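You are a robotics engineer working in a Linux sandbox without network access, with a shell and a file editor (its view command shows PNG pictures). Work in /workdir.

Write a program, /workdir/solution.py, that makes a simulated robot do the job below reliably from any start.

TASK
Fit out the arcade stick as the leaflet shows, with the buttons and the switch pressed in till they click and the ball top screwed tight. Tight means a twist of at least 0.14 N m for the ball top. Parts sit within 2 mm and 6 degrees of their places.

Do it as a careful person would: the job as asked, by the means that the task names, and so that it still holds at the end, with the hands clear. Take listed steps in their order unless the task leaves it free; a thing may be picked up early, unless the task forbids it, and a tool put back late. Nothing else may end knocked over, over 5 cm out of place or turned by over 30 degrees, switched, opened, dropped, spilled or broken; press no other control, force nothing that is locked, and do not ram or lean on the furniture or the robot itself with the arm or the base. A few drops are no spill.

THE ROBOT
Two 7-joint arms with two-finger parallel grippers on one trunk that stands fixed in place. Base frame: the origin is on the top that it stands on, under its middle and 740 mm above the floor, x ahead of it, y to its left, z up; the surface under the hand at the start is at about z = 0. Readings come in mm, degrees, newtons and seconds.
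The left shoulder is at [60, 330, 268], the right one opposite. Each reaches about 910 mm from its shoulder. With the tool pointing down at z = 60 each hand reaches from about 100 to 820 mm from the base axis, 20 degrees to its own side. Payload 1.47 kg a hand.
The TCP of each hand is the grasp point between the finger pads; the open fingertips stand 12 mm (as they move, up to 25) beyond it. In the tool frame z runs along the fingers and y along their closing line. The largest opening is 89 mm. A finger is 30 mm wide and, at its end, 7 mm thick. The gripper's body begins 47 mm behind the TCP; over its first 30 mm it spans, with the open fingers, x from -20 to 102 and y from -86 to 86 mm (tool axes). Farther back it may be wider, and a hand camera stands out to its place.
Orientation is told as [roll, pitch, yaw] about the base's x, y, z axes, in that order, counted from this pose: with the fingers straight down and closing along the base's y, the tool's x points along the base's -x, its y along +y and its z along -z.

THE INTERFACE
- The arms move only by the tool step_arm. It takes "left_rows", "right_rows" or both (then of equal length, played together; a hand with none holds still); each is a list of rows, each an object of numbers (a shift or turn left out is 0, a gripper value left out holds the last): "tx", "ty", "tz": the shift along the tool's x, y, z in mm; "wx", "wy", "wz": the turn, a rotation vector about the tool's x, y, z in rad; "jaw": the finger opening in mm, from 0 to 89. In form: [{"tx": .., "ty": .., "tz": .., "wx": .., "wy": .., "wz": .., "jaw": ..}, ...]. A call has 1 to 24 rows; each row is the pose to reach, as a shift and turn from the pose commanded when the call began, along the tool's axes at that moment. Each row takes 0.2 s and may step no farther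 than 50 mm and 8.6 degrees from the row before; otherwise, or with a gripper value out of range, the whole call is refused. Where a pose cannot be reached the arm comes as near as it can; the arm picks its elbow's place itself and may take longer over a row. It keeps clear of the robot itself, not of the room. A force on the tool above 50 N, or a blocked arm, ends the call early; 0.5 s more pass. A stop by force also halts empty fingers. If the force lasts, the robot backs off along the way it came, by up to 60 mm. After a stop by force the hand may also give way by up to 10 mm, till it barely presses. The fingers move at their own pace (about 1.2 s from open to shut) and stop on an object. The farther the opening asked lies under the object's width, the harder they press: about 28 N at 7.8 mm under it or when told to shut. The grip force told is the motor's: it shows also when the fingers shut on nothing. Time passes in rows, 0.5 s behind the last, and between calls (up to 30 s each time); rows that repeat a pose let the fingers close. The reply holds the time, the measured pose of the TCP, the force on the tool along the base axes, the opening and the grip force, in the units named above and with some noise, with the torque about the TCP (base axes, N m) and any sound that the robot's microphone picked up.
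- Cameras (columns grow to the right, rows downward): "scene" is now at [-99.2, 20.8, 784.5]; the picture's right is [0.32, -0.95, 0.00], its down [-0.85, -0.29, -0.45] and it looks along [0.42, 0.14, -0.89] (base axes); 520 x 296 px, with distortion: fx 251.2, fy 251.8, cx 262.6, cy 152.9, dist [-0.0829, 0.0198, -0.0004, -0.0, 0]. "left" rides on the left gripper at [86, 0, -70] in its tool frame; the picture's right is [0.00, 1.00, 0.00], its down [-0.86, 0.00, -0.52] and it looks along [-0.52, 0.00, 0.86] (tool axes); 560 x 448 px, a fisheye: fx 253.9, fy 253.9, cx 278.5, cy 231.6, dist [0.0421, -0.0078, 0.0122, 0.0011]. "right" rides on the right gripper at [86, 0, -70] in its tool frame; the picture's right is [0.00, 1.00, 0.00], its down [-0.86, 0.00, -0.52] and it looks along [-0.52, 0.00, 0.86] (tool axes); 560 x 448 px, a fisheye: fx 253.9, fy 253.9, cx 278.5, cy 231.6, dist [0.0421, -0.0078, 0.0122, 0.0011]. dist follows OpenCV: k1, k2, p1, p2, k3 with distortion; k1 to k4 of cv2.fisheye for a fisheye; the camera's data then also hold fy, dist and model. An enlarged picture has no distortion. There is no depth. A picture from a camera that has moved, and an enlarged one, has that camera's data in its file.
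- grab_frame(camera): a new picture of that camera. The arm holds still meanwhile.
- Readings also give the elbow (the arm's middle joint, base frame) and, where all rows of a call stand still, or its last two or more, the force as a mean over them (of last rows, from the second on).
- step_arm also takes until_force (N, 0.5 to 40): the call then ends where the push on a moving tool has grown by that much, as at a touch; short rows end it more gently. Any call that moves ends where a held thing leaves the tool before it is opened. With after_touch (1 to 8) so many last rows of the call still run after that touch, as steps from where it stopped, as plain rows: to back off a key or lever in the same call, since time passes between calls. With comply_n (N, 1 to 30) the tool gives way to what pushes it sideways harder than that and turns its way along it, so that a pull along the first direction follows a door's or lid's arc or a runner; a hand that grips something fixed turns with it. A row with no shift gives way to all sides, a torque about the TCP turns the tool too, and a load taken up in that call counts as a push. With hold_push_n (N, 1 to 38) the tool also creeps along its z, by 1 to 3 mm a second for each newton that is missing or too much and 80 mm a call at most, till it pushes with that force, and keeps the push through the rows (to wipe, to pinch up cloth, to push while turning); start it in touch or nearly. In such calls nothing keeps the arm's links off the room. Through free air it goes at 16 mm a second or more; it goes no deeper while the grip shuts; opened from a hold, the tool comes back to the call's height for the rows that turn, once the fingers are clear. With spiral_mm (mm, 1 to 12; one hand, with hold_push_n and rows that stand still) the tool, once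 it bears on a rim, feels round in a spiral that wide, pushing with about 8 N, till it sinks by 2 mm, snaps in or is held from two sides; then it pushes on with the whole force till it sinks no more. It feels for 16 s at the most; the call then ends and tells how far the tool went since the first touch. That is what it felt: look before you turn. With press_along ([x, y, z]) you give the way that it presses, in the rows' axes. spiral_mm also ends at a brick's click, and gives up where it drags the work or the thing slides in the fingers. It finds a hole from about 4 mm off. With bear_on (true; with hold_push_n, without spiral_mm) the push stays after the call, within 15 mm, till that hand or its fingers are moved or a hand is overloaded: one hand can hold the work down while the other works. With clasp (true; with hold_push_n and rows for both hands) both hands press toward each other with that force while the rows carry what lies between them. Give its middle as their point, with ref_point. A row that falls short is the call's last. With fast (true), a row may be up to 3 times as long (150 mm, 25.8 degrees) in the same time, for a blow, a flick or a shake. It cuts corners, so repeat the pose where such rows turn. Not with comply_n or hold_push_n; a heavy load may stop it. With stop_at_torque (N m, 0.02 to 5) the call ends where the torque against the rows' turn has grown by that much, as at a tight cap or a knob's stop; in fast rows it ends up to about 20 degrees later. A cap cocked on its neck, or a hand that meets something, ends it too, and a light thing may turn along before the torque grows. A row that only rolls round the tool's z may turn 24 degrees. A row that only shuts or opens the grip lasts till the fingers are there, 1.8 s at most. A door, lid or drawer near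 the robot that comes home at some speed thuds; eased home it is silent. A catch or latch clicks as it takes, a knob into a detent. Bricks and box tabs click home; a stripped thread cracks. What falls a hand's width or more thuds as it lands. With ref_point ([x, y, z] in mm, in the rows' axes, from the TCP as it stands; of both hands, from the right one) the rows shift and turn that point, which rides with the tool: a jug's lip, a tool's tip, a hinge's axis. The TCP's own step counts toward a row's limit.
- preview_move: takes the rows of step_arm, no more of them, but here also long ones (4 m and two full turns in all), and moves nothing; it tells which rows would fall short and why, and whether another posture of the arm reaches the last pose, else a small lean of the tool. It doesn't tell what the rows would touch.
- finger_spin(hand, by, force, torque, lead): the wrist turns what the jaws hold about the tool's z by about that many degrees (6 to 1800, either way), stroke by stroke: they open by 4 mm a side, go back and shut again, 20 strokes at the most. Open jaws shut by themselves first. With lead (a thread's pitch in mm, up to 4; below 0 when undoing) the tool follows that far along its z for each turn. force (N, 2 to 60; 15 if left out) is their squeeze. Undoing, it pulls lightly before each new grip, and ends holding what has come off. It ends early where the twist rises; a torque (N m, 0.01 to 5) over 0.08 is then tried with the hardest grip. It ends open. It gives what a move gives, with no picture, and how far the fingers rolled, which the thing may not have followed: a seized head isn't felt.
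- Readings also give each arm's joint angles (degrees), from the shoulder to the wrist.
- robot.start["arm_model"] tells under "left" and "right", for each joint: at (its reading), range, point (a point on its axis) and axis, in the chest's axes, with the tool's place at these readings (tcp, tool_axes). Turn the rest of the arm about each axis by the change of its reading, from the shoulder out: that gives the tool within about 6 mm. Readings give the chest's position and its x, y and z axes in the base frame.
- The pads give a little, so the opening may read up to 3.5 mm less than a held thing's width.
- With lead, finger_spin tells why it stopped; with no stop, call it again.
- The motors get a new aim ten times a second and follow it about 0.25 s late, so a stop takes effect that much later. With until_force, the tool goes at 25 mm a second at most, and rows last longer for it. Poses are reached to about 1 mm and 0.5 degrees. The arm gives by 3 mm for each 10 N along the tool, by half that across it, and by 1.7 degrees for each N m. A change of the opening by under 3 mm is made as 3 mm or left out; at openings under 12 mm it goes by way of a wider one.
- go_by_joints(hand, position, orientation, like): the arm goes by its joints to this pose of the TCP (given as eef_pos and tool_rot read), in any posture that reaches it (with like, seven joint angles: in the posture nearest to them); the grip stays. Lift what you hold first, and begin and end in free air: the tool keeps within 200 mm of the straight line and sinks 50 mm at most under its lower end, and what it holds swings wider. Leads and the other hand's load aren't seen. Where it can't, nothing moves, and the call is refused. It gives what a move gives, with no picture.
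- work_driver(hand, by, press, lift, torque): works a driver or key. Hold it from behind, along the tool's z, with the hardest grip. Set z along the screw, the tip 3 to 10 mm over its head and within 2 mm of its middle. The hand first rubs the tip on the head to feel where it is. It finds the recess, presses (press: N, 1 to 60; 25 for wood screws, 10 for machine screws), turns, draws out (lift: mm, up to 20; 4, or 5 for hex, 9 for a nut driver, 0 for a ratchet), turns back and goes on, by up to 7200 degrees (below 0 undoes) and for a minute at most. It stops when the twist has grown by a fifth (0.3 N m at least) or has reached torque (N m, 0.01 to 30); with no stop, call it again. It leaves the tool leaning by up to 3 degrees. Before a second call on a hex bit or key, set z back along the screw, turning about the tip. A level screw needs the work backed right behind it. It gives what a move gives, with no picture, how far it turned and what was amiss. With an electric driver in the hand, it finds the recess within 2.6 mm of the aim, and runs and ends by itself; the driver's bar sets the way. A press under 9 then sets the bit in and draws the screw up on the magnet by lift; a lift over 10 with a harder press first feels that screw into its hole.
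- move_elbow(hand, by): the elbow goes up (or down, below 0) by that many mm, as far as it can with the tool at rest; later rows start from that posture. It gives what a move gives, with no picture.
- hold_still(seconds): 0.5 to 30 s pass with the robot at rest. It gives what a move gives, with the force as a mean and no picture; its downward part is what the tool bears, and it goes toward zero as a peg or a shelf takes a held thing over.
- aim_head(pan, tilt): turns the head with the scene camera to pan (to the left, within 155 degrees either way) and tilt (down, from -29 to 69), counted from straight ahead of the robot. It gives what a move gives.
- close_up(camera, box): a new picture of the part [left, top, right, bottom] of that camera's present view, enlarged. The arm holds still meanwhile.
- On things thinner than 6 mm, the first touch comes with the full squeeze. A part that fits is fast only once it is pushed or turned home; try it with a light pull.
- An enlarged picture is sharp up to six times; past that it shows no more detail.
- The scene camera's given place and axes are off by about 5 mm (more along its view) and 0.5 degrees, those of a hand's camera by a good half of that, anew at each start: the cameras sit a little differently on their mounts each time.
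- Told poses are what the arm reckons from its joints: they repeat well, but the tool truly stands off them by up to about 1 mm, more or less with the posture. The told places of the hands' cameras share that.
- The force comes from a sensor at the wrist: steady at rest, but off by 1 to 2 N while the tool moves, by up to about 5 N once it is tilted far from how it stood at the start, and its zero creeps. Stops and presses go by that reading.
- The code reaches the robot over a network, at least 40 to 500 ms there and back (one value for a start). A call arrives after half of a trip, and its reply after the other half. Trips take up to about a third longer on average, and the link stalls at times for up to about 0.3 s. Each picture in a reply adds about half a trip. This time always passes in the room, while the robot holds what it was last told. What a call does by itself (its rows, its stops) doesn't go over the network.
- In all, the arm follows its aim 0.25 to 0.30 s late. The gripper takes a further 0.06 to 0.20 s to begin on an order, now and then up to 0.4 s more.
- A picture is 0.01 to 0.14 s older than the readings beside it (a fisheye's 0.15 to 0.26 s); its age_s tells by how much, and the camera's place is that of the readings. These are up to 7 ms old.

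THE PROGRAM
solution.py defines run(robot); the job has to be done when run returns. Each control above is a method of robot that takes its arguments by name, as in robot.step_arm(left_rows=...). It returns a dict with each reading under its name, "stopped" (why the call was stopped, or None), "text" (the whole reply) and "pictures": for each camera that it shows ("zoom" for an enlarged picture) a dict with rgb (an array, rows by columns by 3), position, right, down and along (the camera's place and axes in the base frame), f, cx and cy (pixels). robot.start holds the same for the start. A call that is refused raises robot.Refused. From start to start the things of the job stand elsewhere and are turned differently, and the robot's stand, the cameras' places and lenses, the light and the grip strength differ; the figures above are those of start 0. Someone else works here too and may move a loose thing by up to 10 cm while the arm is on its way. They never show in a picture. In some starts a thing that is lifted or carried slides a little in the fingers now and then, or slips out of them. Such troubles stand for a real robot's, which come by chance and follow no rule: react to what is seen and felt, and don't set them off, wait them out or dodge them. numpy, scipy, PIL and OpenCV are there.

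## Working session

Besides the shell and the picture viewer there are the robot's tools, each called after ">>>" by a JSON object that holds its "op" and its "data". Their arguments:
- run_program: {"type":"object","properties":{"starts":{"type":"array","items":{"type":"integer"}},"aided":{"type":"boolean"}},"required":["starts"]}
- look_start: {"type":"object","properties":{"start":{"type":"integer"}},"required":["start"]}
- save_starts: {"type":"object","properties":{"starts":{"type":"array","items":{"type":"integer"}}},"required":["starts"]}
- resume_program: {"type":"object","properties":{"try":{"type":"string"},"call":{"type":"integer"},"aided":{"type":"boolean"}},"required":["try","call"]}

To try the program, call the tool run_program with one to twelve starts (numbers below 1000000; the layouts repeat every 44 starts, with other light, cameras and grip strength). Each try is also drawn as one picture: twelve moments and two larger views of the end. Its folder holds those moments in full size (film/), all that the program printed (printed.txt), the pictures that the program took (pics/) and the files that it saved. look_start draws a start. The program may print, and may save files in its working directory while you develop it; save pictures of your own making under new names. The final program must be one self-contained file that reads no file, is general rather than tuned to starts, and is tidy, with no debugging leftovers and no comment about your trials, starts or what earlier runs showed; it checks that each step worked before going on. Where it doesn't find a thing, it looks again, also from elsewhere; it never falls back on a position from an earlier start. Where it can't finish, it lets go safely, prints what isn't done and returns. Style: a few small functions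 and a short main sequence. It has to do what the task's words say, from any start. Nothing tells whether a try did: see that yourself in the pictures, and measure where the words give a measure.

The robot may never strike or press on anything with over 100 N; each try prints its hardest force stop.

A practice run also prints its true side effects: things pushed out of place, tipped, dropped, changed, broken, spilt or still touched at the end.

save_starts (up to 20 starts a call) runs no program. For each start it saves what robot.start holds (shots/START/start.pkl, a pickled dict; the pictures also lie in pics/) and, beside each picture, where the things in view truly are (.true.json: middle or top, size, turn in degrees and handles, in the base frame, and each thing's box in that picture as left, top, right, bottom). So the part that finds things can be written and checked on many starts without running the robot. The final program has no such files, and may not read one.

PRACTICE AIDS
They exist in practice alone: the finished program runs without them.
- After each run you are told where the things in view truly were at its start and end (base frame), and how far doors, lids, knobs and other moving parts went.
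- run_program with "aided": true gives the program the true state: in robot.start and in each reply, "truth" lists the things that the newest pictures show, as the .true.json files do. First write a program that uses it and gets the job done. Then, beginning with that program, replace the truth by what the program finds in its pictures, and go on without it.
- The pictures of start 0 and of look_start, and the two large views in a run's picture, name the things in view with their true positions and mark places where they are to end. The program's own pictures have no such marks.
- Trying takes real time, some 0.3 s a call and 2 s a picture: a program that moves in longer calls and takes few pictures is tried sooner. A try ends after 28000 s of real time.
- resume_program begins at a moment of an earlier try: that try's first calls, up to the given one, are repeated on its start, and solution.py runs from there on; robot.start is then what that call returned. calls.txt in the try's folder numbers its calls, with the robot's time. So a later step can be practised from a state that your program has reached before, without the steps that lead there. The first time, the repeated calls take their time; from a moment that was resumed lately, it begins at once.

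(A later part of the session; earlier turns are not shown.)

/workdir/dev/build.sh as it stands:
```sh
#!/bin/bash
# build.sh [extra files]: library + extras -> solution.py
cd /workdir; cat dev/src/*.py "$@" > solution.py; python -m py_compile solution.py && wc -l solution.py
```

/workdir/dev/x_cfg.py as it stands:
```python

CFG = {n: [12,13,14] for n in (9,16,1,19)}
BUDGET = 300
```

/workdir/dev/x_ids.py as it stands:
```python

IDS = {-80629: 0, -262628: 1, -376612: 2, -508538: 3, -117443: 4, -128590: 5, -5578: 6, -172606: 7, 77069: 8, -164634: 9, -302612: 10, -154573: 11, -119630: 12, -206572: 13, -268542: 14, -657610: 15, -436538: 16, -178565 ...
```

```bash
cd /workdir; cat dev/src/60_move.py dev/src/70_fit.py
```

```text
# ---------------------------------------------------------------- picking up and setting down
# A hold is the tool's pose in the part's frame.

SLANTS = [0, *(side * slant for slant in (15, 30, 35, 45, 60, 75, 90, 105, 125, 150) for side in (1, -1)), 180]
SPARE = 12


def width_of(part, hold):
    return np.ptp(part.points @ hold[:3, 1])


def clearance(part, hold, way):
    """How far the gripper stays above the part's lowest point, with the part turned this way."""
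    cloud = gripper(round(width_of(part, hold)))
    return moved(way @ hold, cloud)[:, 2].min() - moved(way, part.points)[:, 2].min()


def resting_ways(part, hold):
    """The ways in which the part can be set down from a hold, the most upright first."""
    yaw = -np.degrees(np.arctan2(hold[1, 2], hold[0, 2]))
    ways = (turn(y=tilt) @ turn(z=90 * round(yaw / 90) if part.shape is SWITCH else yaw) for tilt in [0, *part.shape.lying])
    return (way for way in ways if clearance(part, hold, way) > 1 or part.shape is WASHER)


def is_in_line(part, hold):
    """Whether the part can go to its place from this hold."""
    return tilt_of(hold) > (176 if part.shape is BALL else 166)


def holds(part):
    """The ways to hold a part, as (cost, hold); it costs most to have to set it down again."""
    pad_points = [(0, 6), (4, 5)] if part.shape is BALL else [(0, 3.5), (6, 3.5), (9, 2.6), (11.5, 3)]
    pad_points += [(5.5, -0.5)] * (part.shape is SWITCH)
    spins = [turn(z=yaw) for yaw in part.yaws]
    for slant, (aside, inset) in itertools.product(SLANTS, {(side * x, z) for x, z in pad_points for side in (1, -1)}):
        hold = shift(z=part.shape.waist) @ turn(y=slant) @ DOWN
        hold = hold @ shift(aside, 0, inset - fingertip(width_of(part, hold)))
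        way = next(resting_ways(part, hold), None)
        if way is not None and (inset > 0 if slant == 0 else part.shape is not WASHER):
            cost = 400 * (slant != 0) + 5 * tilt_of(way) + abs(aside) * (30 if part.shape is BALL and not slant else 4)
            yield from ((cost, spin @ hold) for spin in spins)
    if part.shape.lying and part.shape is not BALL:
        for spin, roll, aside in itertools.product(range(0, 360, 15), (90, -90), (0, 7, -7)):
            endwise = shift(*part.middle) @ turn(z=spin) @ turn(y=90) @ DOWN @ turn(z=roll)
            yield 950 + 4 * abs(aside), endwise @ shift(aside, 0, 3 - fingertip(27))


def grips(job, part, pose):
    """The ways to take a part as it lies, as (cost, hand, the tool's pose, the part's pose)."""
    place = moved(job.case.pose, (*part.place, 0))
    ends = [pose, pose @ shift(z=31) @ turn(y=180)] if part.shape is SLEEVE else [pose]
    for pose, (cost, hold) in itertools.product(ends, list(holds(part))):
        tool = pose @ hold
        if tilt_of(tool) < 117 or abs(tool[2, 1]) > 0.4:
            continue
        if part.shape is not WASHER and clearance(part, hold, pose) < 1:
            continue
        cost += 180 - tilt_of(tool) + crowding(job.bench, moved(tool, gripper(round(width_of(part, hold)) + SPARE)))
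        cost += alike([job.looks[-1][1]], tool[:3, 0]) / 4
        cost += sum(150 for bad in part.bad_grips if norm(moved(bad, PROBE) - moved(tool, PROBE), axis=1).max() < 25)
        for hand in job.hands:
            far = not 200 < norm((place - hand.shoulder)[:2]) < 680
            yield cost + hand.strain(tool) + 400 * (far and is_in_line(part, hold)), hand, tool, pose


PROBE = np.array([(40, 0, 20), (-40, 0, 20), (0, 0, -40)])


def check_grip(hand):
    if abs(hand["grip_width"] + 1 - width_of(hand.part, hand.hold)) > 4:
        raise Trouble("it is not in the fingers")


def pick_up(job, part):
    """Finds the part, takes it and lifts it; gives the hand that holds it."""
    first, pose = find(job, part)
    hand, tool, pose = job.first_reached(grips(job, part, part.squared(part.with_bore(first, pose))))
    hold = inv(pose) @ tool
    width = width_of(part, hold)
    part.bad_grips.append(tool)
    hand.jaw(width + SPARE)
    if not hand.move(shift(z=45) @ tool):
        raise Trouble("the hand does not get there")
    second = hand.look(moved(pose, part.middle), 40)
    seen = part.confirm(first, second, pose)
    if tilt_of(seen) < 5:
        seen = part.squared(seen)
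    hand.move(shift(z=20) @ seen @ hold, until_force=8)
    hand.move(seen @ hold, until_force=6)
    if norm((hand.pose - seen @ hold)[:3, 3]) > (5 if part.shape is WASHER else 3):
        raise Trouble("the fingers do not get round it")
    hand.jaw(max(width - SPARE, 0))
    hand.part, hand.hold = part, inv(part.with_bore(second, seen)) @ hand.pose
    hand.hold = hand.hold @ shift(y=(hand.load[:, 1].min() + hand.load[:, 1].max()) / 2)
    check_grip(hand)
    rise(hand)
    check_grip(hand)
    part.bad_grips.pop()
    return hand


def look_at_load(hand):
    """Measures how the part has slid or turned in the fingers, taking the simplest change that fits."""
    check_grip(hand)
    part, expected = hand.part, hand.pose @ inv(hand.hold)
    view = hand.look(moved(expected, part.middle), 32)
    fits = [part.refine([view], shift(z=-slide) @ expected, spread, hand.pose) for spread in SLIPS for slide in (0, 3, 6)]
    best = max(share for _, share in fits)
    if best > 0.4:
        hand.hold = inv(next(pose for pose, share in fits if share > best - 0.12)) @ hand.pose


def show_ball(job, hand):
    """Holds the ball out for the other hand's camera, to see which way its bore points."""
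    def facing(arm, aside, height):
        return shift(330, arm.side * aside, height) @ turn(z=90 * arm.side) @ turn(y=90) @ DOWN

    ball, looker = hand.part, job.other(hand)
    job.bring(hand, facing(hand, 60, 380))
    travel(looker, job.bench, facing(looker, 90, 330))
    looker.jaw(OPEN)
    check_grip(hand)
    expected = hand.pose @ inv(hand.hold)
    view = looker.look(moved(expected, ball.middle), 36)
    pose, _ = ball.refine([view], ball.match(view, ball.mask(view), expected)[1])
    turned = ball.with_bore(view, pose)
    if turned is pose:
        raise Trouble("its bore is not to be seen")
    if turned[:3, 2] @ pose[:3, 2] < np.cos(np.radians(8)):
        hand.hold = inv(turned) @ pose @ hand.hold


def let_go(hand):
    hand.jaw(width_of(hand.part, hand.hold) + SPARE)
    hand.part = None


def free_spots(job, part, way):
    """Level places with room round them, as (cost, point)."""
    room = CELL * cv2.distanceTransform(np.uint8(job.bench.heights == 0), cv2.DIST_L2, 3)
    for spot, free in zip(CELLS[::12, ::12].reshape(-1, 3), room[::12, ::12].ravel()):
        if free > 30 and spot[0] > 130 and abs(spot[1]) < 480:
            yield 2 * max(0, 70 - free), spot
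    if part.shape is SWITCH or tilt_of(way) < 5 and part.colour != "white" and part.shape.name not in ("ball", "washer"):
        yield from ((100, spot) for spot in moved(job.case.pose, [(-55, 45, PANEL), (50, 50, PANEL)]))


def landings(job, hand):
    """The ways to set the held part down where it is easy to take again, as (cost, hand, the tool's pose, the part's pose)."""
    part = hand.part
    place = moved(job.case.pose, (*part.place, 0))
    fitter = min(job.hands, key=lambda hand: abs(norm((place - hand.shoulder)[:2]) - 420))
    cloud = gripper(round(width_of(part, hand.hold)) + SPARE)
    for way in itertools.islice(resting_ways(part, hand.hold), 2):
        way = shift(*-moved(way, part.middle)[:2], -moved(way, part.points)[:, 2].min()) @ way
        for base, spot in free_spots(job, part, way):
            distances = [norm((spot - arm.shoulder)[:2]) for arm in (hand, fitter)]
            if min(distances) < 230 or max(distances) > 660:
                continue
            for yaw in range(0, 360, 30):
                pose = shift(*spot) @ turn(z=yaw) @ way
                tool = pose @ hand.hold
                cost = base + 5 * tilt_of(way) + crowding(job.bench, moved(tool, cloud)) + hand.strain(tool)
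                if tilt_of(way) > 45:
                    retake = standing(spot + (0, 0, 22), pose[:3, 2] * (1, 1, 0) + (0, 0, 0.7)) @ shift(z=10) @ DOWN
                    cost += min(crowding(job.bench, moved(retake, cloud)), 300)
                    cost += 100 * pose[:2, 2] @ (spot - fitter.shoulder)[:2] / distances[1]
                yield cost + abs(distances[1] - 420) / 6, hand, tool, pose


def set_down(job, hand):
    """Puts the held part on a free spot, as upright as the hold allows."""
    part = hand.part
    _, tool, pose = job.first_reached(landings(job, hand))
    check_grip(hand)
    hand.move(shift(z=40) @ tool)
    if hand.move(shift(z=6) @ tool, until_force=5):
        hand.move(shift(z=-8) @ tool, stride=1, until_force=2.5)
    if hand.pose[2, 3] > tool[2, 3] + 12:
        raise Trouble("something is in the way")
    let_go(hand)
    rise(hand)
    part.last_seen = [np.r_[moved(pose, part.middle)[:2], moved(pose, part.points)[:, 2].min()]]


# ---------------------------------------------------------------- fitting the parts

LEAFLET = [(SWITCH, "purple", SLOT),
           *((SMALL, colour, hole) for colour, hole in zip(("white", "orange", "white"), SMALL_HOLES)),
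           *((LARGE, colour, hole) for colour, hole in zip(("blue", "red", "yellow", "green"), FAR_HOLES)),
           *((LARGE, colour, hole) for colour, hole in zip(("yellow", "green", "blue", "red"), NEAR_HOLES)),
           (SLEEVE, "black", SHAFT), (WASHER, "black", SHAFT), (BALL, "red", SHAFT)]
FIRST_TURN = range(20, 201, 20)
TIGHT = 0.2  # N m


def mouth(job, part, yaw):
    """The part's pose as it begins to go into its hole or onto the shaft."""
    return job.case.pose @ shift(*part.place, SHAFT_TOP if part.place == SHAFT else PANEL) @ turn(z=yaw)


def approaches(job, hand):
    """The ways to offer the held part to its place, as (cost, hand, the tool's pose, the part's yaw)."""
    for yaw in range(0, 360, 180 if hand.part.shape is SWITCH else 15):
        tool = mouth(job, hand.part, yaw) @ hand.hold
        if hand.part.shape is BALL and any(hand.solve(tool @ turn(z=angle)) is None for angle in FIRST_TURN):
            continue
        outward = tool[:2, 0] @ (tool - job.case.pose)[:2, 3]
        yield crowding(job.bench, moved(tool, gripper(50)) + (0, 0, 5)) + hand.strain(tool) - outward / 8, hand, tool, yaw


def feed(hand, goal):
    """Lowers the held part to a goal, feeling round for the way where it catches."""
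    for _ in range(3):
        hand.move(goal, stride=3, until_force=5)
        if hand.pose[2, 3] < goal[2, 3] + 2:
            return
        hand.step([{}] * 3, hold_push_n=8, spiral_mm=4)
        goal = shift(z=goal[2, 3] - hand.pose[2, 3]) @ hand.pose
    raise Trouble("it does not go in")


def touch_down(hand, point, opening):
    """Feels for the top of a part with the fingertips; gives how far over the point it lies."""
    x, y, _ = hand.pose[:3, 0]
    touch = shift(*point) @ turn(z=np.degrees(np.arctan2(-y, -x))) @ shift(z=fingertip(opening)) @ DOWN
    hand.move(shift(z=max(20, hand.pose[2, 3] - touch[2, 3] + 12)) @ touch)
    hand.jaw(opening)
    hand.move(shift(z=-4) @ touch, stride=3, until_force=4)
    return hand.pose[2, 3] - touch[2, 3]


def click_in(job, hand, seat):
    """Puts a button or the switch into its opening, and presses it till it clicks."""
    part, tool, hand.clicked = hand.part, seat @ hand.hold, False
    tips = moved(tool, gripper(round(hand["grip_width"])))[:, 2].min() - PANEL
    feed(hand, shift(z=(3 if part.shape is SWITCH else 9.5) - tips) @ tool)
    let_go(hand)
    if touch_down(hand, moved(seat, (0, 0, 8)), 0) > 5:
        raise Trouble("it stands too high to be pressed in")
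    for force in (18, 25, 33):
        if not hand.clicked:
            hand.step([{}] * 6, hold_push_n=force)
    if not hand.clicked:
        raise Trouble("it does not click in")
    del job.case.openings[part.place]


def slip_on_sleeve(job, hand, seat):
    feed(hand, shift(z=-38) @ seat @ hand.hold)
    let_go(hand)


def slip_on_washer(job, hand, seat):
    """Lowers the washer gently, as it would tip in the fingers: where it catches, it is offered a little aside."""
    tool = seat @ hand.hold
    for aside in [(0, 0, 0), *lathe((1, 0), (1.8, 0), count=7)[[0, 3, 6, 2, 5, 1, 4, 7, 10, 13, 9, 12, 8, 11]]]:
        hand.move(shift(*aside) @ shift(z=-5) @ tool, until_force=5)
        if hand.move(shift(*aside) @ shift(z=-14) @ tool, stride=0.7, until_force=2):
            break
    else:
        raise Trouble("it does not go over the sleeve")
    hand.move(shift(z=-18) @ hand.pose, stride=2, until_force=3)
    let_go(hand)
    if touch_down(hand, (*seat[:2, 3], PANEL + 2), 22) > 2:
        raise Trouble("it does not lie on the panel")
    del job.case.openings[SHAFT]


def screw_on(job, hand, seat):
    """Starts the ball on its thread, tries it with a light pull, and turns it till it is tight."""
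    hand.move(shift(z=-6) @ seat @ hand.hold, stride=1, until_force=3)
    hand.step([{}] * 3, hold_push_n=6, spiral_mm=2)
    hand.step([{"wz": np.radians(angle)} for angle in FIRST_TURN], hold_push_n=5)
    start = hand.pose
    hand.move(shift(z=5) @ start, stride=0.7, until_force=9)
    if hand.pose[2, 3] > start[2, 3] + 4:
        raise Trouble("its thread does not take")
    hand.part = None
    for _ in range(8):
        hand.reading = hand.robot.finger_spin(hand=hand.name, by=1800, force=25, torque=TIGHT, lead=1)
        if hand.reading["stopped"]:
            break
    if "torque" not in str(hand.reading["stopped"]):
        raise Trouble("it does not get tight")


def install(job, hand):
    """Takes the held part to its place and fits it there."""
    part = hand.part
    _, _, yaw = job.first_reached(approaches(job, hand))
    look_at_load(hand)
    if job.case.follow(hand.look()) > 10 or not is_in_line(part, hand.hold):
        raise Trouble("things have shifted")
    seat = mouth(job, part, yaw)
    hand.move(shift(z=6) @ seat @ hand.hold)
    check_grip(hand)
    part.last_seen = [np.r_[seat[:2, 3], PANEL]]
    {"sleeve": slip_on_sleeve, "washer": slip_on_washer, "ball": screw_on}.get(part.shape.name, click_in)(job, hand, seat)
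    rise(hand)


def fit_part(job, part):
    """Brings one part to its place, setting it down and taking it anew as often as that needs."""
    for _ in range(8):
        try:
            hand = pick_up(job, part)
            if part.shape is BALL and is_in_line(part, hand.hold):
                show_ball(job, hand)
            if is_in_line(part, hand.hold):
                install(job, hand)
                return True
            set_down(job, hand)
        except Trouble as trouble:
            print(f"{part}: {trouble}")
            recover(job)
    return False


def recover(job):
    """Lifts the hands clear and puts down what they still hold."""
    for hand in job.hands:
        if hand.part:
            try:
                check_grip(hand)
                set_down(job, hand)
            except Trouble:
                let_go(hand)
        rise(hand)


def run(robot):
    job, parts = Job(robot), [Part(*entry) for entry in LEAFLET]
    try:
        survey(job)
        while parts and fit_part(job, parts[0]):
            parts.pop(0)
        for hand in job.hands:
            job.park(hand)
    except Trouble as trouble:
        print(trouble)
    print("Not done: " + ", ".join(map(str, parts)) if parts else "The stick is fitted out.")
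```

```bash
cd /workdir; dev/build.sh dev/x_ids.py dev/x_cfg.py dev/x_dbg.py; cat dev/lg.sh; nproc; free -g; ls runs | tail -5
```

```text
1341 solution.py
#!/bin/bash
# lg.sh run: compact log
grep -v -E 'posture|^(left|right)_|^ri?g?$|^ +t: ' /workdir/runs/$1*/log.txt | cut -c1-220 | sed -E "s/stopped in row/row/; s/ \((left|right) hand\)//; s/the force on the tool changed/force/; s/step \{'until_force': ([0-9]+)\}/uf\1/; s/ +/ /g" | uniq -c | sed -E 's/^ +1 //; s/^ +([0-9]+) /\1x /'
2
               total        used        free      shared  buff/cache   available
Mem:               3           0           3           0           0           3
Swap:              0           0           0
019_start9
020_start1
020_start16
020_start19
020_start9
```

>>> {"op": "run_program", "data": {"starts": [9,16,1,19], "aided": true}}

```text
start 9: the program ran to its end; ended at 413 s after 235 calls; force stops 0; side effects: none; picture: runs/021_start9/film.png
truly, at the start (base frame, mm): shaft sleeve middle [645.0, 251.0, 16.0], turned 178.0 degrees; dust washer middle [344.0, 224.0, 13.0], turned 88.0 degrees; large arcade button middle [513.0, -293.0, 14.0], turned -114.0 degrees; large arcade button middle [293.0, 369.0, 14.0], turned 109.0 degrees; large arcade button middle [206.0, 51.0, 14.0], turned 42.0 degrees; large arcade button middle [196.0, 187.0, 14.0], turned 7.0 degrees; large arcade button middle [439.0, -337.0, 14.0], turned 8.0 degrees; large arcade button middle [237.0, -305.0, 14.0], turned -82.0 degrees; large arcade button middle [370.0, 301.0, 18.0], turned -66.0 degrees; large arcade button middle [477.0, -94.0, 14.0], turned -65.0 degrees; small arcade button middle [471.0, -2.0, 14.0], turned 104.0 degrees; small arcade button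 middle [220.0, 277.0, 14.0], turned 12.0 degrees; small arcade button middle [433.0, -201.0, 18.0], turned 144.0 degrees; rocker switch middle [149.0, 11.0, 8.0], turned 82.0 degrees; ball top middle [475.0, 110.0, 17.0], turned -149.0 degrees; kitting tray middle [352.0, -225.0, 4.0], turned -90.0 degrees
truly, at the end (base frame, mm): shaft sleeve middle [474.0, 297.0, 10.0], turned -4.0 degrees; dust washer middle [344.0, 224.0, 13.0], turned 88.0 degrees; large arcade button middle [513.0, -293.0, 14.0], turned -114.0 degrees; large arcade button middle [293.0, 369.0, 14.0], turned 109.0 degrees; large arcade button middle [206.0, 51.0, 14.0], turned 42.0 degrees; large arcade button middle [196.0, 187.0, 14.0], turned 7.0 degrees; large arcade button middle [439.0, -337.0, 14.0], turned 8.0 degrees; large arcade button middle [237.0, -305.0, 14.0], turned -82.0 degrees; large arcade button middle [370.0, 301.0, 18.0], turned -66.0 degrees; large arcade button middle [477.0, -94.0, 14.0], turned -65.0 degrees; small arcade button middle [471.0, -2.0, 14.0], turned 104.0 degrees; small arcade button middle [220.0, 277.0, 14.0], turned 12.0 degrees; small arcade button middle [433.0, -201.0, 18.0], turned 144.0 degrees; rocker switch middle [149.0, 11.0, 8.0], turned 82.0 degrees; ball top middle [475.0, 110.0, 17.0], turned -149.0 degrees
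the black sleeve: no hand gets there
the black sleeve: no hand gets there
the black sleeve: it is not in the fingers
the black sleeve: it is not as it first seemed
the black sleeve: it is not as it first seemed
the black sleeve: the fingers do not get round it
the black sleeve: it is not as it first seemed
Not done: the black sleeve, the black washer, the red ball

start 16: the program ran to its end; ended at 565 s after 241 calls; force stops 0; side effects: none; picture: runs/021_start16/film.png
truly, at the start (base frame, mm): shaft sleeve middle [244.0, 166.0, 10.0], turned -88.0 degrees; dust washer middle [303.0, 180.0, 13.0], turned 89.0 degrees; large arcade button middle [203.0, -298.0, 18.0], turned 13.0 degrees; large arcade button middle [130.0, -33.0, 14.0], turned 10.0 degrees; large arcade button middle [324.0, -406.0, 14.0], turned -151.0 degrees; large arcade button middle [114.0, 167.0, 14.0], turned -44.0 degrees; large arcade button middle [327.0, -226.0, 18.0], turned 88.0 degrees; large arcade button middle [91.0, -174.0, 14.0], turned 180.0 degrees; large arcade button middle [95.0, 52.0, 14.0], turned -142.0 degrees; large arcade button middle [517.0, -356.0, 14.0], turned -134.0 degrees; small arcade button middle [424.0, -72.0, 14.0], turned -28.0 degrees; small arcade button middle [298.0, 325.0, 14.0], turned 140.0 degrees; small arcade button middle [392.0, -282.0, 18.0], turned 16.0 degrees; rocker switch middle [233.0, -366.0, 8.0], turned -45.0 degrees; ball top middle [224.0, 344.0, 17.0], turned 174.0 degrees; leaflet middle [574.0, -81.0, 133.0], turned -88.0 degrees
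truly, at the end (base frame, mm): shaft sleeve middle [277.0, 57.0, 68.0], turned -128.0 degrees; dust washer middle [277.0, 57.0, 56.0], turned 156.0 degrees; large arcade button middle [203.0, -298.0, 18.0], turned 13.0 degrees; large arcade button middle [130.0, -33.0, 14.0], turned 10.0 degrees; large arcade button middle [324.0, -406.0, 14.0], turned -151.0 degrees; large arcade button middle [114.0, 167.0, 14.0], turned -44.0 degrees; large arcade button middle [327.0, -226.0, 18.0], turned 88.0 degrees; large arcade button middle [91.0, -174.0, 14.0], turned 180.0 degrees; large arcade button middle [95.0, 52.0, 14.0], turned -142.0 degrees; large arcade button middle [517.0, -356.0, 14.0], turned -134.0 degrees; small arcade button middle [424.0, -72.0, 14.0], turned -28.0 degrees; small arcade button middle [298.0, 325.0, 14.0], turned 140.0 degrees; small arcade button middle [392.0, -282.0, 18.0], turned 16.0 degrees; rocker switch middle [233.0, -366.0, 8.0], turned -45.0 degrees; ball top middle [277.0, 58.0, 101.0], turned 128.0 degrees
solution.py:787: UserWarning: Gimbal lock detected. Setting third angle to zero since it is not possible to uniquely determine all angles.
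  return hand.swing(stops[-1], goal)
The stick is fitted out.

start 1: the program ran to its end; ended at 522 s after 221 calls; force stops 0; side effects: none; picture: runs/021_start1/film.png
truly, at the start (base frame, mm): shaft sleeve middle [347.0, 313.0, 6.0], turned 0.0 degrees; dust washer middle [284.0, 200.0, 13.0], turned 91.0 degrees; large arcade button middle [413.0, -381.0, 14.0], turned -104.0 degrees; large arcade button middle [123.0, -27.0, 14.0], turned 138.0 degrees; large arcade button middle [298.0, -426.0, 14.0], turned 45.0 degrees; large arcade button middle [140.0, 104.0, 14.0], turned 118.0 degrees; large arcade button middle [473.0, -318.0, 14.0], turned 0.0 degrees; large arcade button middle [406.0, -252.0, 18.0], turned 20.0 degrees; large arcade button middle [398.0, 257.0, 18.0], turned -65.0 degrees; large arcade button middle [439.0, -57.0, 14.0], turned 172.0 degrees; small arcade button middle [144.0, -157.0, 14.0], turned 87.0 degrees; small arcade button middle [423.0, 25.0, 14.0], turned -50.0 degrees; small arcade button middle [23.0, -171.0, 14.0], turned -43.0 degrees; rocker switch middle [296.0, -261.0, 12.0], turned -43.0 degrees; ball top middle [55.0, 217.0, 17.0], turned -180.0 degrees; kitting tray middle [308.0, -274.0, 4.0], turned -90.0 degrees
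truly, at the end (base frame, mm): shaft sleeve middle [278.0, 58.0, 68.0], turned 100.0 degrees; dust washer middle [278.0, 58.0, 56.0], turned -134.0 degrees; large arcade button middle [413.0, -381.0, 14.0], turned -104.0 degrees; large arcade button middle [123.0, -27.0, 14.0], turned 138.0 degrees; large arcade button middle [298.0, -426.0, 14.0], turned 45.0 degrees; large arcade button middle [140.0, 104.0, 14.0], turned 118.0 degrees; large arcade button middle [473.0, -318.0, 14.0], turned 0.0 degrees; large arcade button middle [406.0, -252.0, 18.0], turned 20.0 degrees; large arcade button middle [398.0, 255.0, 18.0], turned -65.0 degrees; large arcade button middle [439.0, -57.0, 14.0], turned 172.0 degrees; small arcade button middle [144.0, -157.0, 14.0], turned 87.0 degrees; small arcade button middle [423.0, 25.0, 14.0], turned -50.0 degrees; small arcade button middle [23.0, -171.0, 14.0], turned -43.0 degrees; rocker switch middle [296.0, -261.0, 12.0], turned -43.0 degrees; ball top middle [278.0, 58.0, 101.0], turned -113.0 degrees
solution.py:787: UserWarning: Gimbal lock detected. Setting third angle to zero since it is not possible to uniquely determine all angles.
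  return hand.swing(stops[-1], goal)
The stick is fitted out.

start 19: the program ran to its end; ended at 630 s after 272 calls; force stops 0; side effects: none; picture: runs/021_start19/film.png
truly, at the start (base frame, mm): shaft sleeve middle [530.0, 311.0, 16.0], turned 137.0 degrees; dust washer middle [343.0, 226.0, 13.0], turned 86.0 degrees; large arcade button middle [408.0, -178.0, 18.0], turned 140.0 degrees; large arcade button middle [109.0, 157.0, 14.0], turned 37.0 degrees; large arcade button middle [197.0, -236.0, 14.0], turned 47.0 degrees; large arcade button middle [493.0, 113.0, 14.0], turned 5.0 degrees; large arcade button middle [272.0, -256.0, 18.0], turned 55.0 degrees; large arcade button middle [255.0, -350.0, 14.0], turned 119.0 degrees; large arcade button middle [192.0, 134.0, 14.0], turned -104.0 degrees; large arcade button middle [320.0, -358.0, 14.0], turned 5.0 degrees; small arcade button middle [171.0, -21.0, 14.0], turned 91.0 degrees; small arcade button middle [224.0, 375.0, 14.0], turned -121.0 degrees; small arcade button middle [490.0, -230.0, 14.0], turned 0.0 degrees; rocker switch middle [409.0, -338.0, 8.0], turned -96.0 degrees; ball top middle [438.0, 393.0, 17.0], turned -168.0 degrees; kitting tray middle [360.0, -216.0, 4.0], turned -88.0 degrees
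truly, at the end (base frame, mm): shaft sleeve middle [328.0, 108.0, 68.0], turned 138.0 degrees; dust washer middle [329.0, 108.0, 56.0], turned 29.0 degrees; large arcade button middle [408.0, -178.0, 18.0], turned 140.0 degrees; large arcade button middle [109.0, 157.0, 14.0], turned 37.0 degrees; large arcade button middle [197.0, -236.0, 14.0], turned 47.0 degrees; large arcade button middle [493.0, 113.0, 14.0], turned 5.0 degrees; large arcade button middle [272.0, -256.0, 18.0], turned 55.0 degrees; large arcade button middle [255.0, -350.0, 14.0], turned 119.0 degrees; large arcade button middle [192.0, 134.0, 14.0], turned -104.0 degrees; large arcade button middle [320.0, -358.0, 14.0], turned 5.0 degrees; small arcade button middle [171.0, -21.0, 14.0], turned 91.0 degrees; small arcade button middle [224.0, 375.0, 14.0], turned -121.0 degrees; small arcade button middle [490.0, -230.0, 14.0], turned 0.0 degrees; rocker switch middle [409.0, -338.0, 8.0], turned -96.0 degrees; ball top middle [328.0, 108.0, 101.0], turned -43.0 degrees
solution.py:787: UserWarning: Gimbal lock detected. Setting third angle to zero since it is not possible to uniquely determine all angles.
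  return hand.swing(stops[-1], goal)
the red ball: its bore is not to be seen
The stick is fitted out.
```

```bash
cd /workdir; dev/lg.sh 021_start9; echo; dev/lg.sh 021_start19
```

```text
survey 71 [339.7 20.7 -0. ] t0.0
== the black sleeve call 71 t=123
 merit the black sleeve 0.58
 merit the black washer 0.00
 inspect 76 left [290. 458. 2.] [290.7 433.4 9.7] t87.4
 ! pick_up no hand gets there
 merit the black sleeve 0.44
 inspect 79 left [291.1 448.9 2. ] None
 merit the black sleeve 0.52
 merit the black washer 0.00
 inspect 82 left [266. 450. 2.] [291.9 464.8 11.8] t91.7
 ! pick_up no hand gets there
 merit the black sleeve 0.40
 inspect 85 left [291.7 449.3 2. ] None
 merit the black sleeve 0.40
 inspect 88 left [266. 450. 2.] None
 merit the black sleeve 1.00
 merit the black washer 0.12
 inspect 91 left [644. 252. 2.] [644.7 251.5 -0.3] t0.3
 ! travel there is no clear way
 confirm 96 [644.3 251.8 0.1] t0.1 moved [-0.3 0.2 0.4] err [-0.7 0.8 -0.4] tilt 0
97x uf8 [644.4 262.4 62.9] F [ 0.4 -0.3 2.1] w 24.0 
98x uf6 [643.9 262.6 42.8] F [ 0.5 -0.2 1.7] w 24.0 
 picked 100 left hold [ 0. 10.7 42.6] t150.1 lean 30 w 12.3
103x uf5 [487.9 382. 48.6] F [-0.5 -0.4 -2. ] w 12.3 
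104x step {'until_force': 2.5} [488.2 380.9 42.9] F [-0.3 -0.1 -1.4] w 12.3 row 8: force 
 merit the black sleeve 1.00
 merit the black washer 0.11
 inspect 110 left [488. 392. 0.] [488.4 392.4 -1.2] t0.2
 confirm 115 [488.3 391.3 0.1] t0.1 moved [-0. -1.1 1.4] err [-0.6 0.4 -0.4] tilt 0
116x uf8 [488.3 392.2 65.2] F [ 0.4 -0.1 -0.7] w 24.3 
117x uf6 [488.8 390.8 46.1] F [-0.3 -0.4 -0.1] w 24.3 
 picked 119 left hold [ 0.5 0.1 46.1] t179.9 lean 0 w 12.3
120x go_b {} [463.7 280.1 157.4] F [-0.5 -3.2 -0.4] w 0.0 stopped: the held thing left the tool; the comma thud
 ! swing 120 left stopped: the held [ 0. -7. 6. 137. 1. 50. 5.] -> [ 40. -18. 0. 148. -0. 50. 70.] [328.2 108.9 155. ]
 ! check_grip it is not in the fingers
 ! look_at_load it is not in the fingers
 ! install it is not in the fingers
 ! check_grip it is not in the fingers
 merit the black sleeve 0.00
 inspect 128 left [488.4 392.5 0. ] None
 merit the black sleeve 0.36
 inspect 131 left [266. 450. 2.] None
 merit the black sleeve 0.24
 inspect 135 left [50. 6. 2.] None
 merit the black sleeve 0.36
 inspect 139 left [350. 214. 2.] None
 merit the black sleeve 0.18
 inspect 142 left [332. 222. 2.] None
 merit the black sleeve 0.15
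 inspect 146 left [300. 574. 2.] None
survey 189 [340.2 19.2 0. ] t0.0
 merit the black sleeve 0.67
 merit the black washer 0.03
 inspect 193 left [474. 306. 2.] [475.6 312. 12.8] t97.8
 ! confirm it is not as it first seemed
 ! pick_up it is not as it first seemed
 merit the black sleeve 0.96
 merit the black washer 0.21
 inspect 203 left [473.8 296.8 2. ] [472.2 284.6 6. ] t87.4
 ! confirm it is not as it first seemed
 ! pick_up it is not as it first seemed
 merit the black sleeve 0.95
 merit the black washer 0.21
 inspect 213 left [473.3 300. 2. ] [475.9 311.7 7.7] t89.9
 confirm 218 [474.4 312.7 10.1] t90.0 moved [-1.5 1.1 2.4] err [-0.6 0.3 0.1] tilt 90
219x uf8 [480.6 284.3 52.3] F [-0.3 -0.5 -1. ] w 24.3 
220x uf6 [481.8 284.9 40.1] F [-0.7 -0.1 0.9] w 24.3 row 1: force 
 ! pick_up the fingers do not get round it
 merit the black sleeve 0.87
 merit the black washer 0.19
 inspect 227 left [474.9 296.2 2. ] [475.7 312.9 12.5] t91.2
 ! confirm it is not as it first seemed
 ! pick_up it is not as it first seemed
calls 235 cpu 33 wall 547

survey 71 [340.2 20.4 0. ] t0.0
== the black sleeve call 71 t=114
 merit the black sleeve 0.92
 merit the black washer 0.14
 inspect 76 left [530. 310. 2.] [529.6 311.6 -0.2] t0.1
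 confirm 81 [529.5 311.7 -0. ] t0.2 moved [-0.1 0. 0.1] err [-0.4 0.6 -0.5] tilt 0
82x uf8 [530.3 312.9 65.5] F [-0.2 0.1 -0.1] w 24.8 
83x uf6 [529.6 311.2 45.7] F [-0.1 -0.2 -0.1] w 24.8 
 picked 85 left hold [-0.1 0.1 45.6] t179.9 lean 0 w 11.8
 load 88 foot moved [-0.7 -0.1 0.7] turn [ 0. -0.1 -0. ] err [-0.8 -0.8 -0.9] tilt 0
 case [339.6 19.8] -0.31 moved 0.9
92x uf5 [328.3 107.9 100.6] F [-3.2 0.1 1.4] w 11.8 
== the black washer call 94 t=153
 merit the black washer 0.22
 inspect 99 left [280. 450. 2.] None
 merit the black washer 0.82
 merit the black sleeve 0.21
 inspect 102 left [344. 226. 2.] [341.4 227.5 11. ] t2.8
 confirm 107 [343. 225.7 13.1] t3.9 moved [ 1.6 -1.8 2.1] err [-0.1 -0.3 1.1] tilt 0
108x uf8 [343.3 225.2 54.9] F [0. 0. 0.1] w 50.0 
109x uf6 [342.6 225.4 34.5] F [ 0.1 -0.1 -0.2] w 50.0 
 picked 111 left hold [-0.1 -0.4 21.7] t179.9 lean 0 w 36.6
 load 114 foot moved [-0.3 0. 0.7] turn [0. 0. 0.1] err [-0.1 0.5 0.2] tilt 0
 case [339.6 20.3] -0.29 moved 0.5
118x uf5 [327.2 108.6 109. ] F [0. 0.1 0.1] w 35.9 
119x uf2 [328.3 107.6 105.9] F [0. 0.2 0.5] w 35.9 row 9: force 
120x uf5 [328.3 108.5 108.8] F [0. 0.2 0. ] w 35.9 
121x uf2 [328.6 108.2 105.5] F [0. 0.2 0.8] w 35.9 row 9: force 
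122x uf5 [327.1 108.4 109.2] F [-0.2 0.2 -0.1] w 35.9 
123x uf2 [327.8 109.1 105.6] F [-0.2 0.2 0.1] w 35.9 row 8: force 
124x uf5 [327.5 108. 109.2] F [ 0. 0.9 -0.2] w 35.9 
125x uf2 [328.2 107.7 101.1] F [ 0. 0.3 -0.1] w 35.9 
126x uf3 [328.9 107.4 83.2] F [0.1 0.1 0. ] w 35.9 
130x uf4 [328.1 108.5 82.4] F [-0.1 0.2 0.9] w 21.5 row 8: force 
 touch 0.2
== the red ball call 131 t=210
 merit the red ball 0.61
 merit the red large button 0.99
 inspect 139 right [ 318. -358. 2.] None
 merit the red ball 0.56
 merit the red large button 0.96
 inspect 143 right [108. 160. 2.] None
 merit the red ball 0.78
 merit the red large button 0.72
 inspect 152 left [438. 396. 2.] [435.8 393.9 -0.5] t0.0
 bore None tilt 0 [-2.2 0.9 -0.9] tilt 103
 confirm 157 [437.5 393.7 0.7] t0.0 moved [ 1.7 -0.3 1.2] err [-0.5 0.7 0.3] tilt 103
158x uf8 [437.1 392.8 55.4] F [0. 0.2 0.1] w 47.4 
159x uf6 [437.6 394.4 36. ] F [-0.2 0.4 0.3] w 47.4 
 bore None tilt 0 [-0.5 1.7 0.3] tilt 102
 picked 161 left hold [ 0.1 -0.5 35. ] t180.0 lean 0 w 33.7
 bore None tilt 90 [0.6 0. 0. ] tilt 19
 ! show_ball its bore is not to be seen
172x uf5 [ 151.6 -111.7 40.4] F [-0.1 0.2 0. ] w 33.7 
173x step {'until_force': 2.5} [ 151.6 -112.1 35.6] F [0.2 0. 0.5] w 33.7 row 7: force 
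 merit the red ball 0.94
 merit the red large button 0.69
 inspect 179 left [ 152. -112. 0.] [ 150.7 -112.6 -1.2] t0.0
 bore 105.4 off tilt 105 [-1.3 0.4 -1.6] tilt 102
 confirm 184 [156.5 -96.7 21.2] t105.4 moved [1.1 0.6 1.4] err [-0.2 1. -0.2] tilt 102
185x uf8 [ 149.5 -116.6 54.2] F [0.1 0.1 0.2] w 46.2 
186x uf6 [ 150.7 -116.9 34.9] F [-0.1 0.3 0.5] w 46.2 
 bore None tilt 105 [-0.2 1. -0.2] tilt 102
 picked 188 left hold [-18.9 -0. 16.5] t90.0 lean 15 w 33.7
192x uf5 [552.5 377.9 32.7] F [ 0.5 -0.3 -0.5] w 33.3 
193x step {'until_force': 2.5} [552.2 377.8 26.4] F [ 0.8 -0.2 0.5] w 33.3 row 9: force 
 merit the red ball 0.97
 merit the red large button 0.74
 inspect 199 left [560. 392. 0.] [562.5 392.8 0.8] t0.0
 bore None tilt 0 [ 0.5 -0.2 0.4] tilt 32
 confirm 204 [562.4 392.8 0.9] t0.0 moved [-0.1 -0. 0.1] err [ 0.4 -0.2 0.5] tilt 32
205x uf8 [561.9 392.5 55.1] F [-0.4 -0.1 0.1] w 47.4 
206x uf6 [563. 393.5 36. ] F [-0.3 0. 0. ] w 47.4 
 bore None tilt 0 [-0.6 -0.2 0.5] tilt 33
 picked 208 left hold [ 0.5 -0. 35.3] t179.9 lean 0 w 34.0
 bore 31.8 off tilt 82 [ 0.2 -0.9 0.3] tilt 79
 shown 213 [ 1.8 9.6 32.6] t148.1
 ! swing 216 left it found no way there; nothing [ 7. -35. -0. 157. 93. 84. -123.] -> [ -2. -3. 0. 136. -23. 40. -0.] [509.8 387.2 155. ]
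220x uf5 [509.8 387.2 42.1] F [ 0.2 0. -0.5] w 33.7 
221x step {'until_force': 2.5} [510.5 387. 34.7] F [ 0. -0.2 0.3] w 33.7 row 9: force 
 merit the red ball 0.92
 merit the red large button 0.64
 inspect 227 left [512. 392. 0.] [509.6 386.8 -1.4] t0.0
 bore None tilt 0 [-0.4 -0.2 -1.8] tilt 0
 confirm 232 [509.2 387.4 -0.4] t0.0 moved [-0.4 0.7 1. ] err [-0.8 0.4 -0.8] tilt 0
233x uf8 [509.2 387.7 54.3] F [-0.1 0.3 -0.2] w 46.6 
234x uf6 [509.3 387.8 34.3] F [0. 0.2 0.1] w 46.6 
 bore None tilt 0 [-0.8 -0.6 -0.8] tilt 0
 picked 236 left hold [ 0.1 -0.1 35. ] t179.7 lean 0 w 34.8
 bore 1.6 off tilt 92 [ 0.1 -0.6 0.6] tilt 90
 shown 241 [ 0.1 -0.1 35. ] t179.7
 ! swing 244 left it found no way there; nothing [ 8. -35. -1. 157. 93. 84. -123.] -> [ 40. -18. 0. 148. -0. 50. 70.] [328.2 108.3 155. ]
 ! swing 245 left it found no way there; nothing [ 8. -35. -1. 157. 93. 84. -123.] -> [ 40. -23. 0. 139. -0. 64. 70.] [328.2 108.3 230. ]
 ! swing 247 left it found no way there; nothing [ 7. -35. -1. 157. 93. 84. -122.] -> [ 40. -18. 0. 148. -0. 50. 70.] [328.2 108.3 155. ]
 ! swing 249 left it found no way there; nothing [ 7. -35. -1. 157. 93. 84. -122.] -> [ 40. -23. 0. 139. -0. 64. 70.] [328.2 108.3 230. ]
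 ! swing 250 left it found no way there; nothing [ 7. -35. -1. 157. 93. 84. -122.] -> [ 40. -25. 0. 119. -0. 86. 70.] [328.2 108.3 360. ]
 ! swing 252 left it found no way there; nothing [ 7. -35. -1. 157. 93. 84. -122.] -> [ 40. -18. 0. 148. -0. 50. 70.] [328.2 108.3 155. ]
 ! swing 254 left it found no way there; nothing [ 7. -35. -1. 157. 93. 84. -122.] -> [ 40. -25. 0. 119. -0. 86. 70.] [328.2 108.3 360. ]
 load 258 foot moved [-0.2 -0. -0.2] turn [-0. -0.1 0. ] err [-0.2 0.1 -0.1] tilt 1
 case [339.5 20. ] -0.32 moved 0.3
262x uf3 [327.9 108.3 125. ] F [0.1 0.3 0.3] w 34.4 row 10: force 
263x step {'hold_push_n': 6, 'spiral_mm': 2} [327.9 108.4 124.7] F [0.5 0.4 0.2] w 34.0 row 3: it sank and bears again, or is 
264x step {'hold_push_n': 5} [327.9 108.3 123.9] F [-1.2 0.6 4.7] w 34.0 
265x uf9 [327.9 108.3 123.9] F [ 0. -0.6 -0.3] w 34.0 row 8: force 
266x fing {'by': 1800, 'force': 25, 'torque': 0.2, 'lead': 1} [328. 108.1 121.7] F [0.1 0.1 0.1] w 50.3 
 , tilt: [-4.4, 64.4] fingers rolled: 970.0 strokes: 6
267x fing {'by': 1800, 'force': 25, 'torque': 0.2, 'lead': 1} [327.5 108.4 119.9] F [ 0.2 0. -0.3] w 50.3 
 , tilt: [-4.4, 64.4] fingers rolled: 900.0 strokes: 6
268x fing {'by': 1800, 'force': 25, 'torque': 0.2, 'lead': 1} [327.3 108.2 119.8] F [ 0. 0. -0.2] w 49.6 the twist at the wrist rose to the torque asked for 
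 , tilt: [-4.4, 64.4] fingers rolled: 84.0 strokes: 3 stopped: the twist at the wrist rose to the torque asked for
calls 272 cpu 31 wall 937
```

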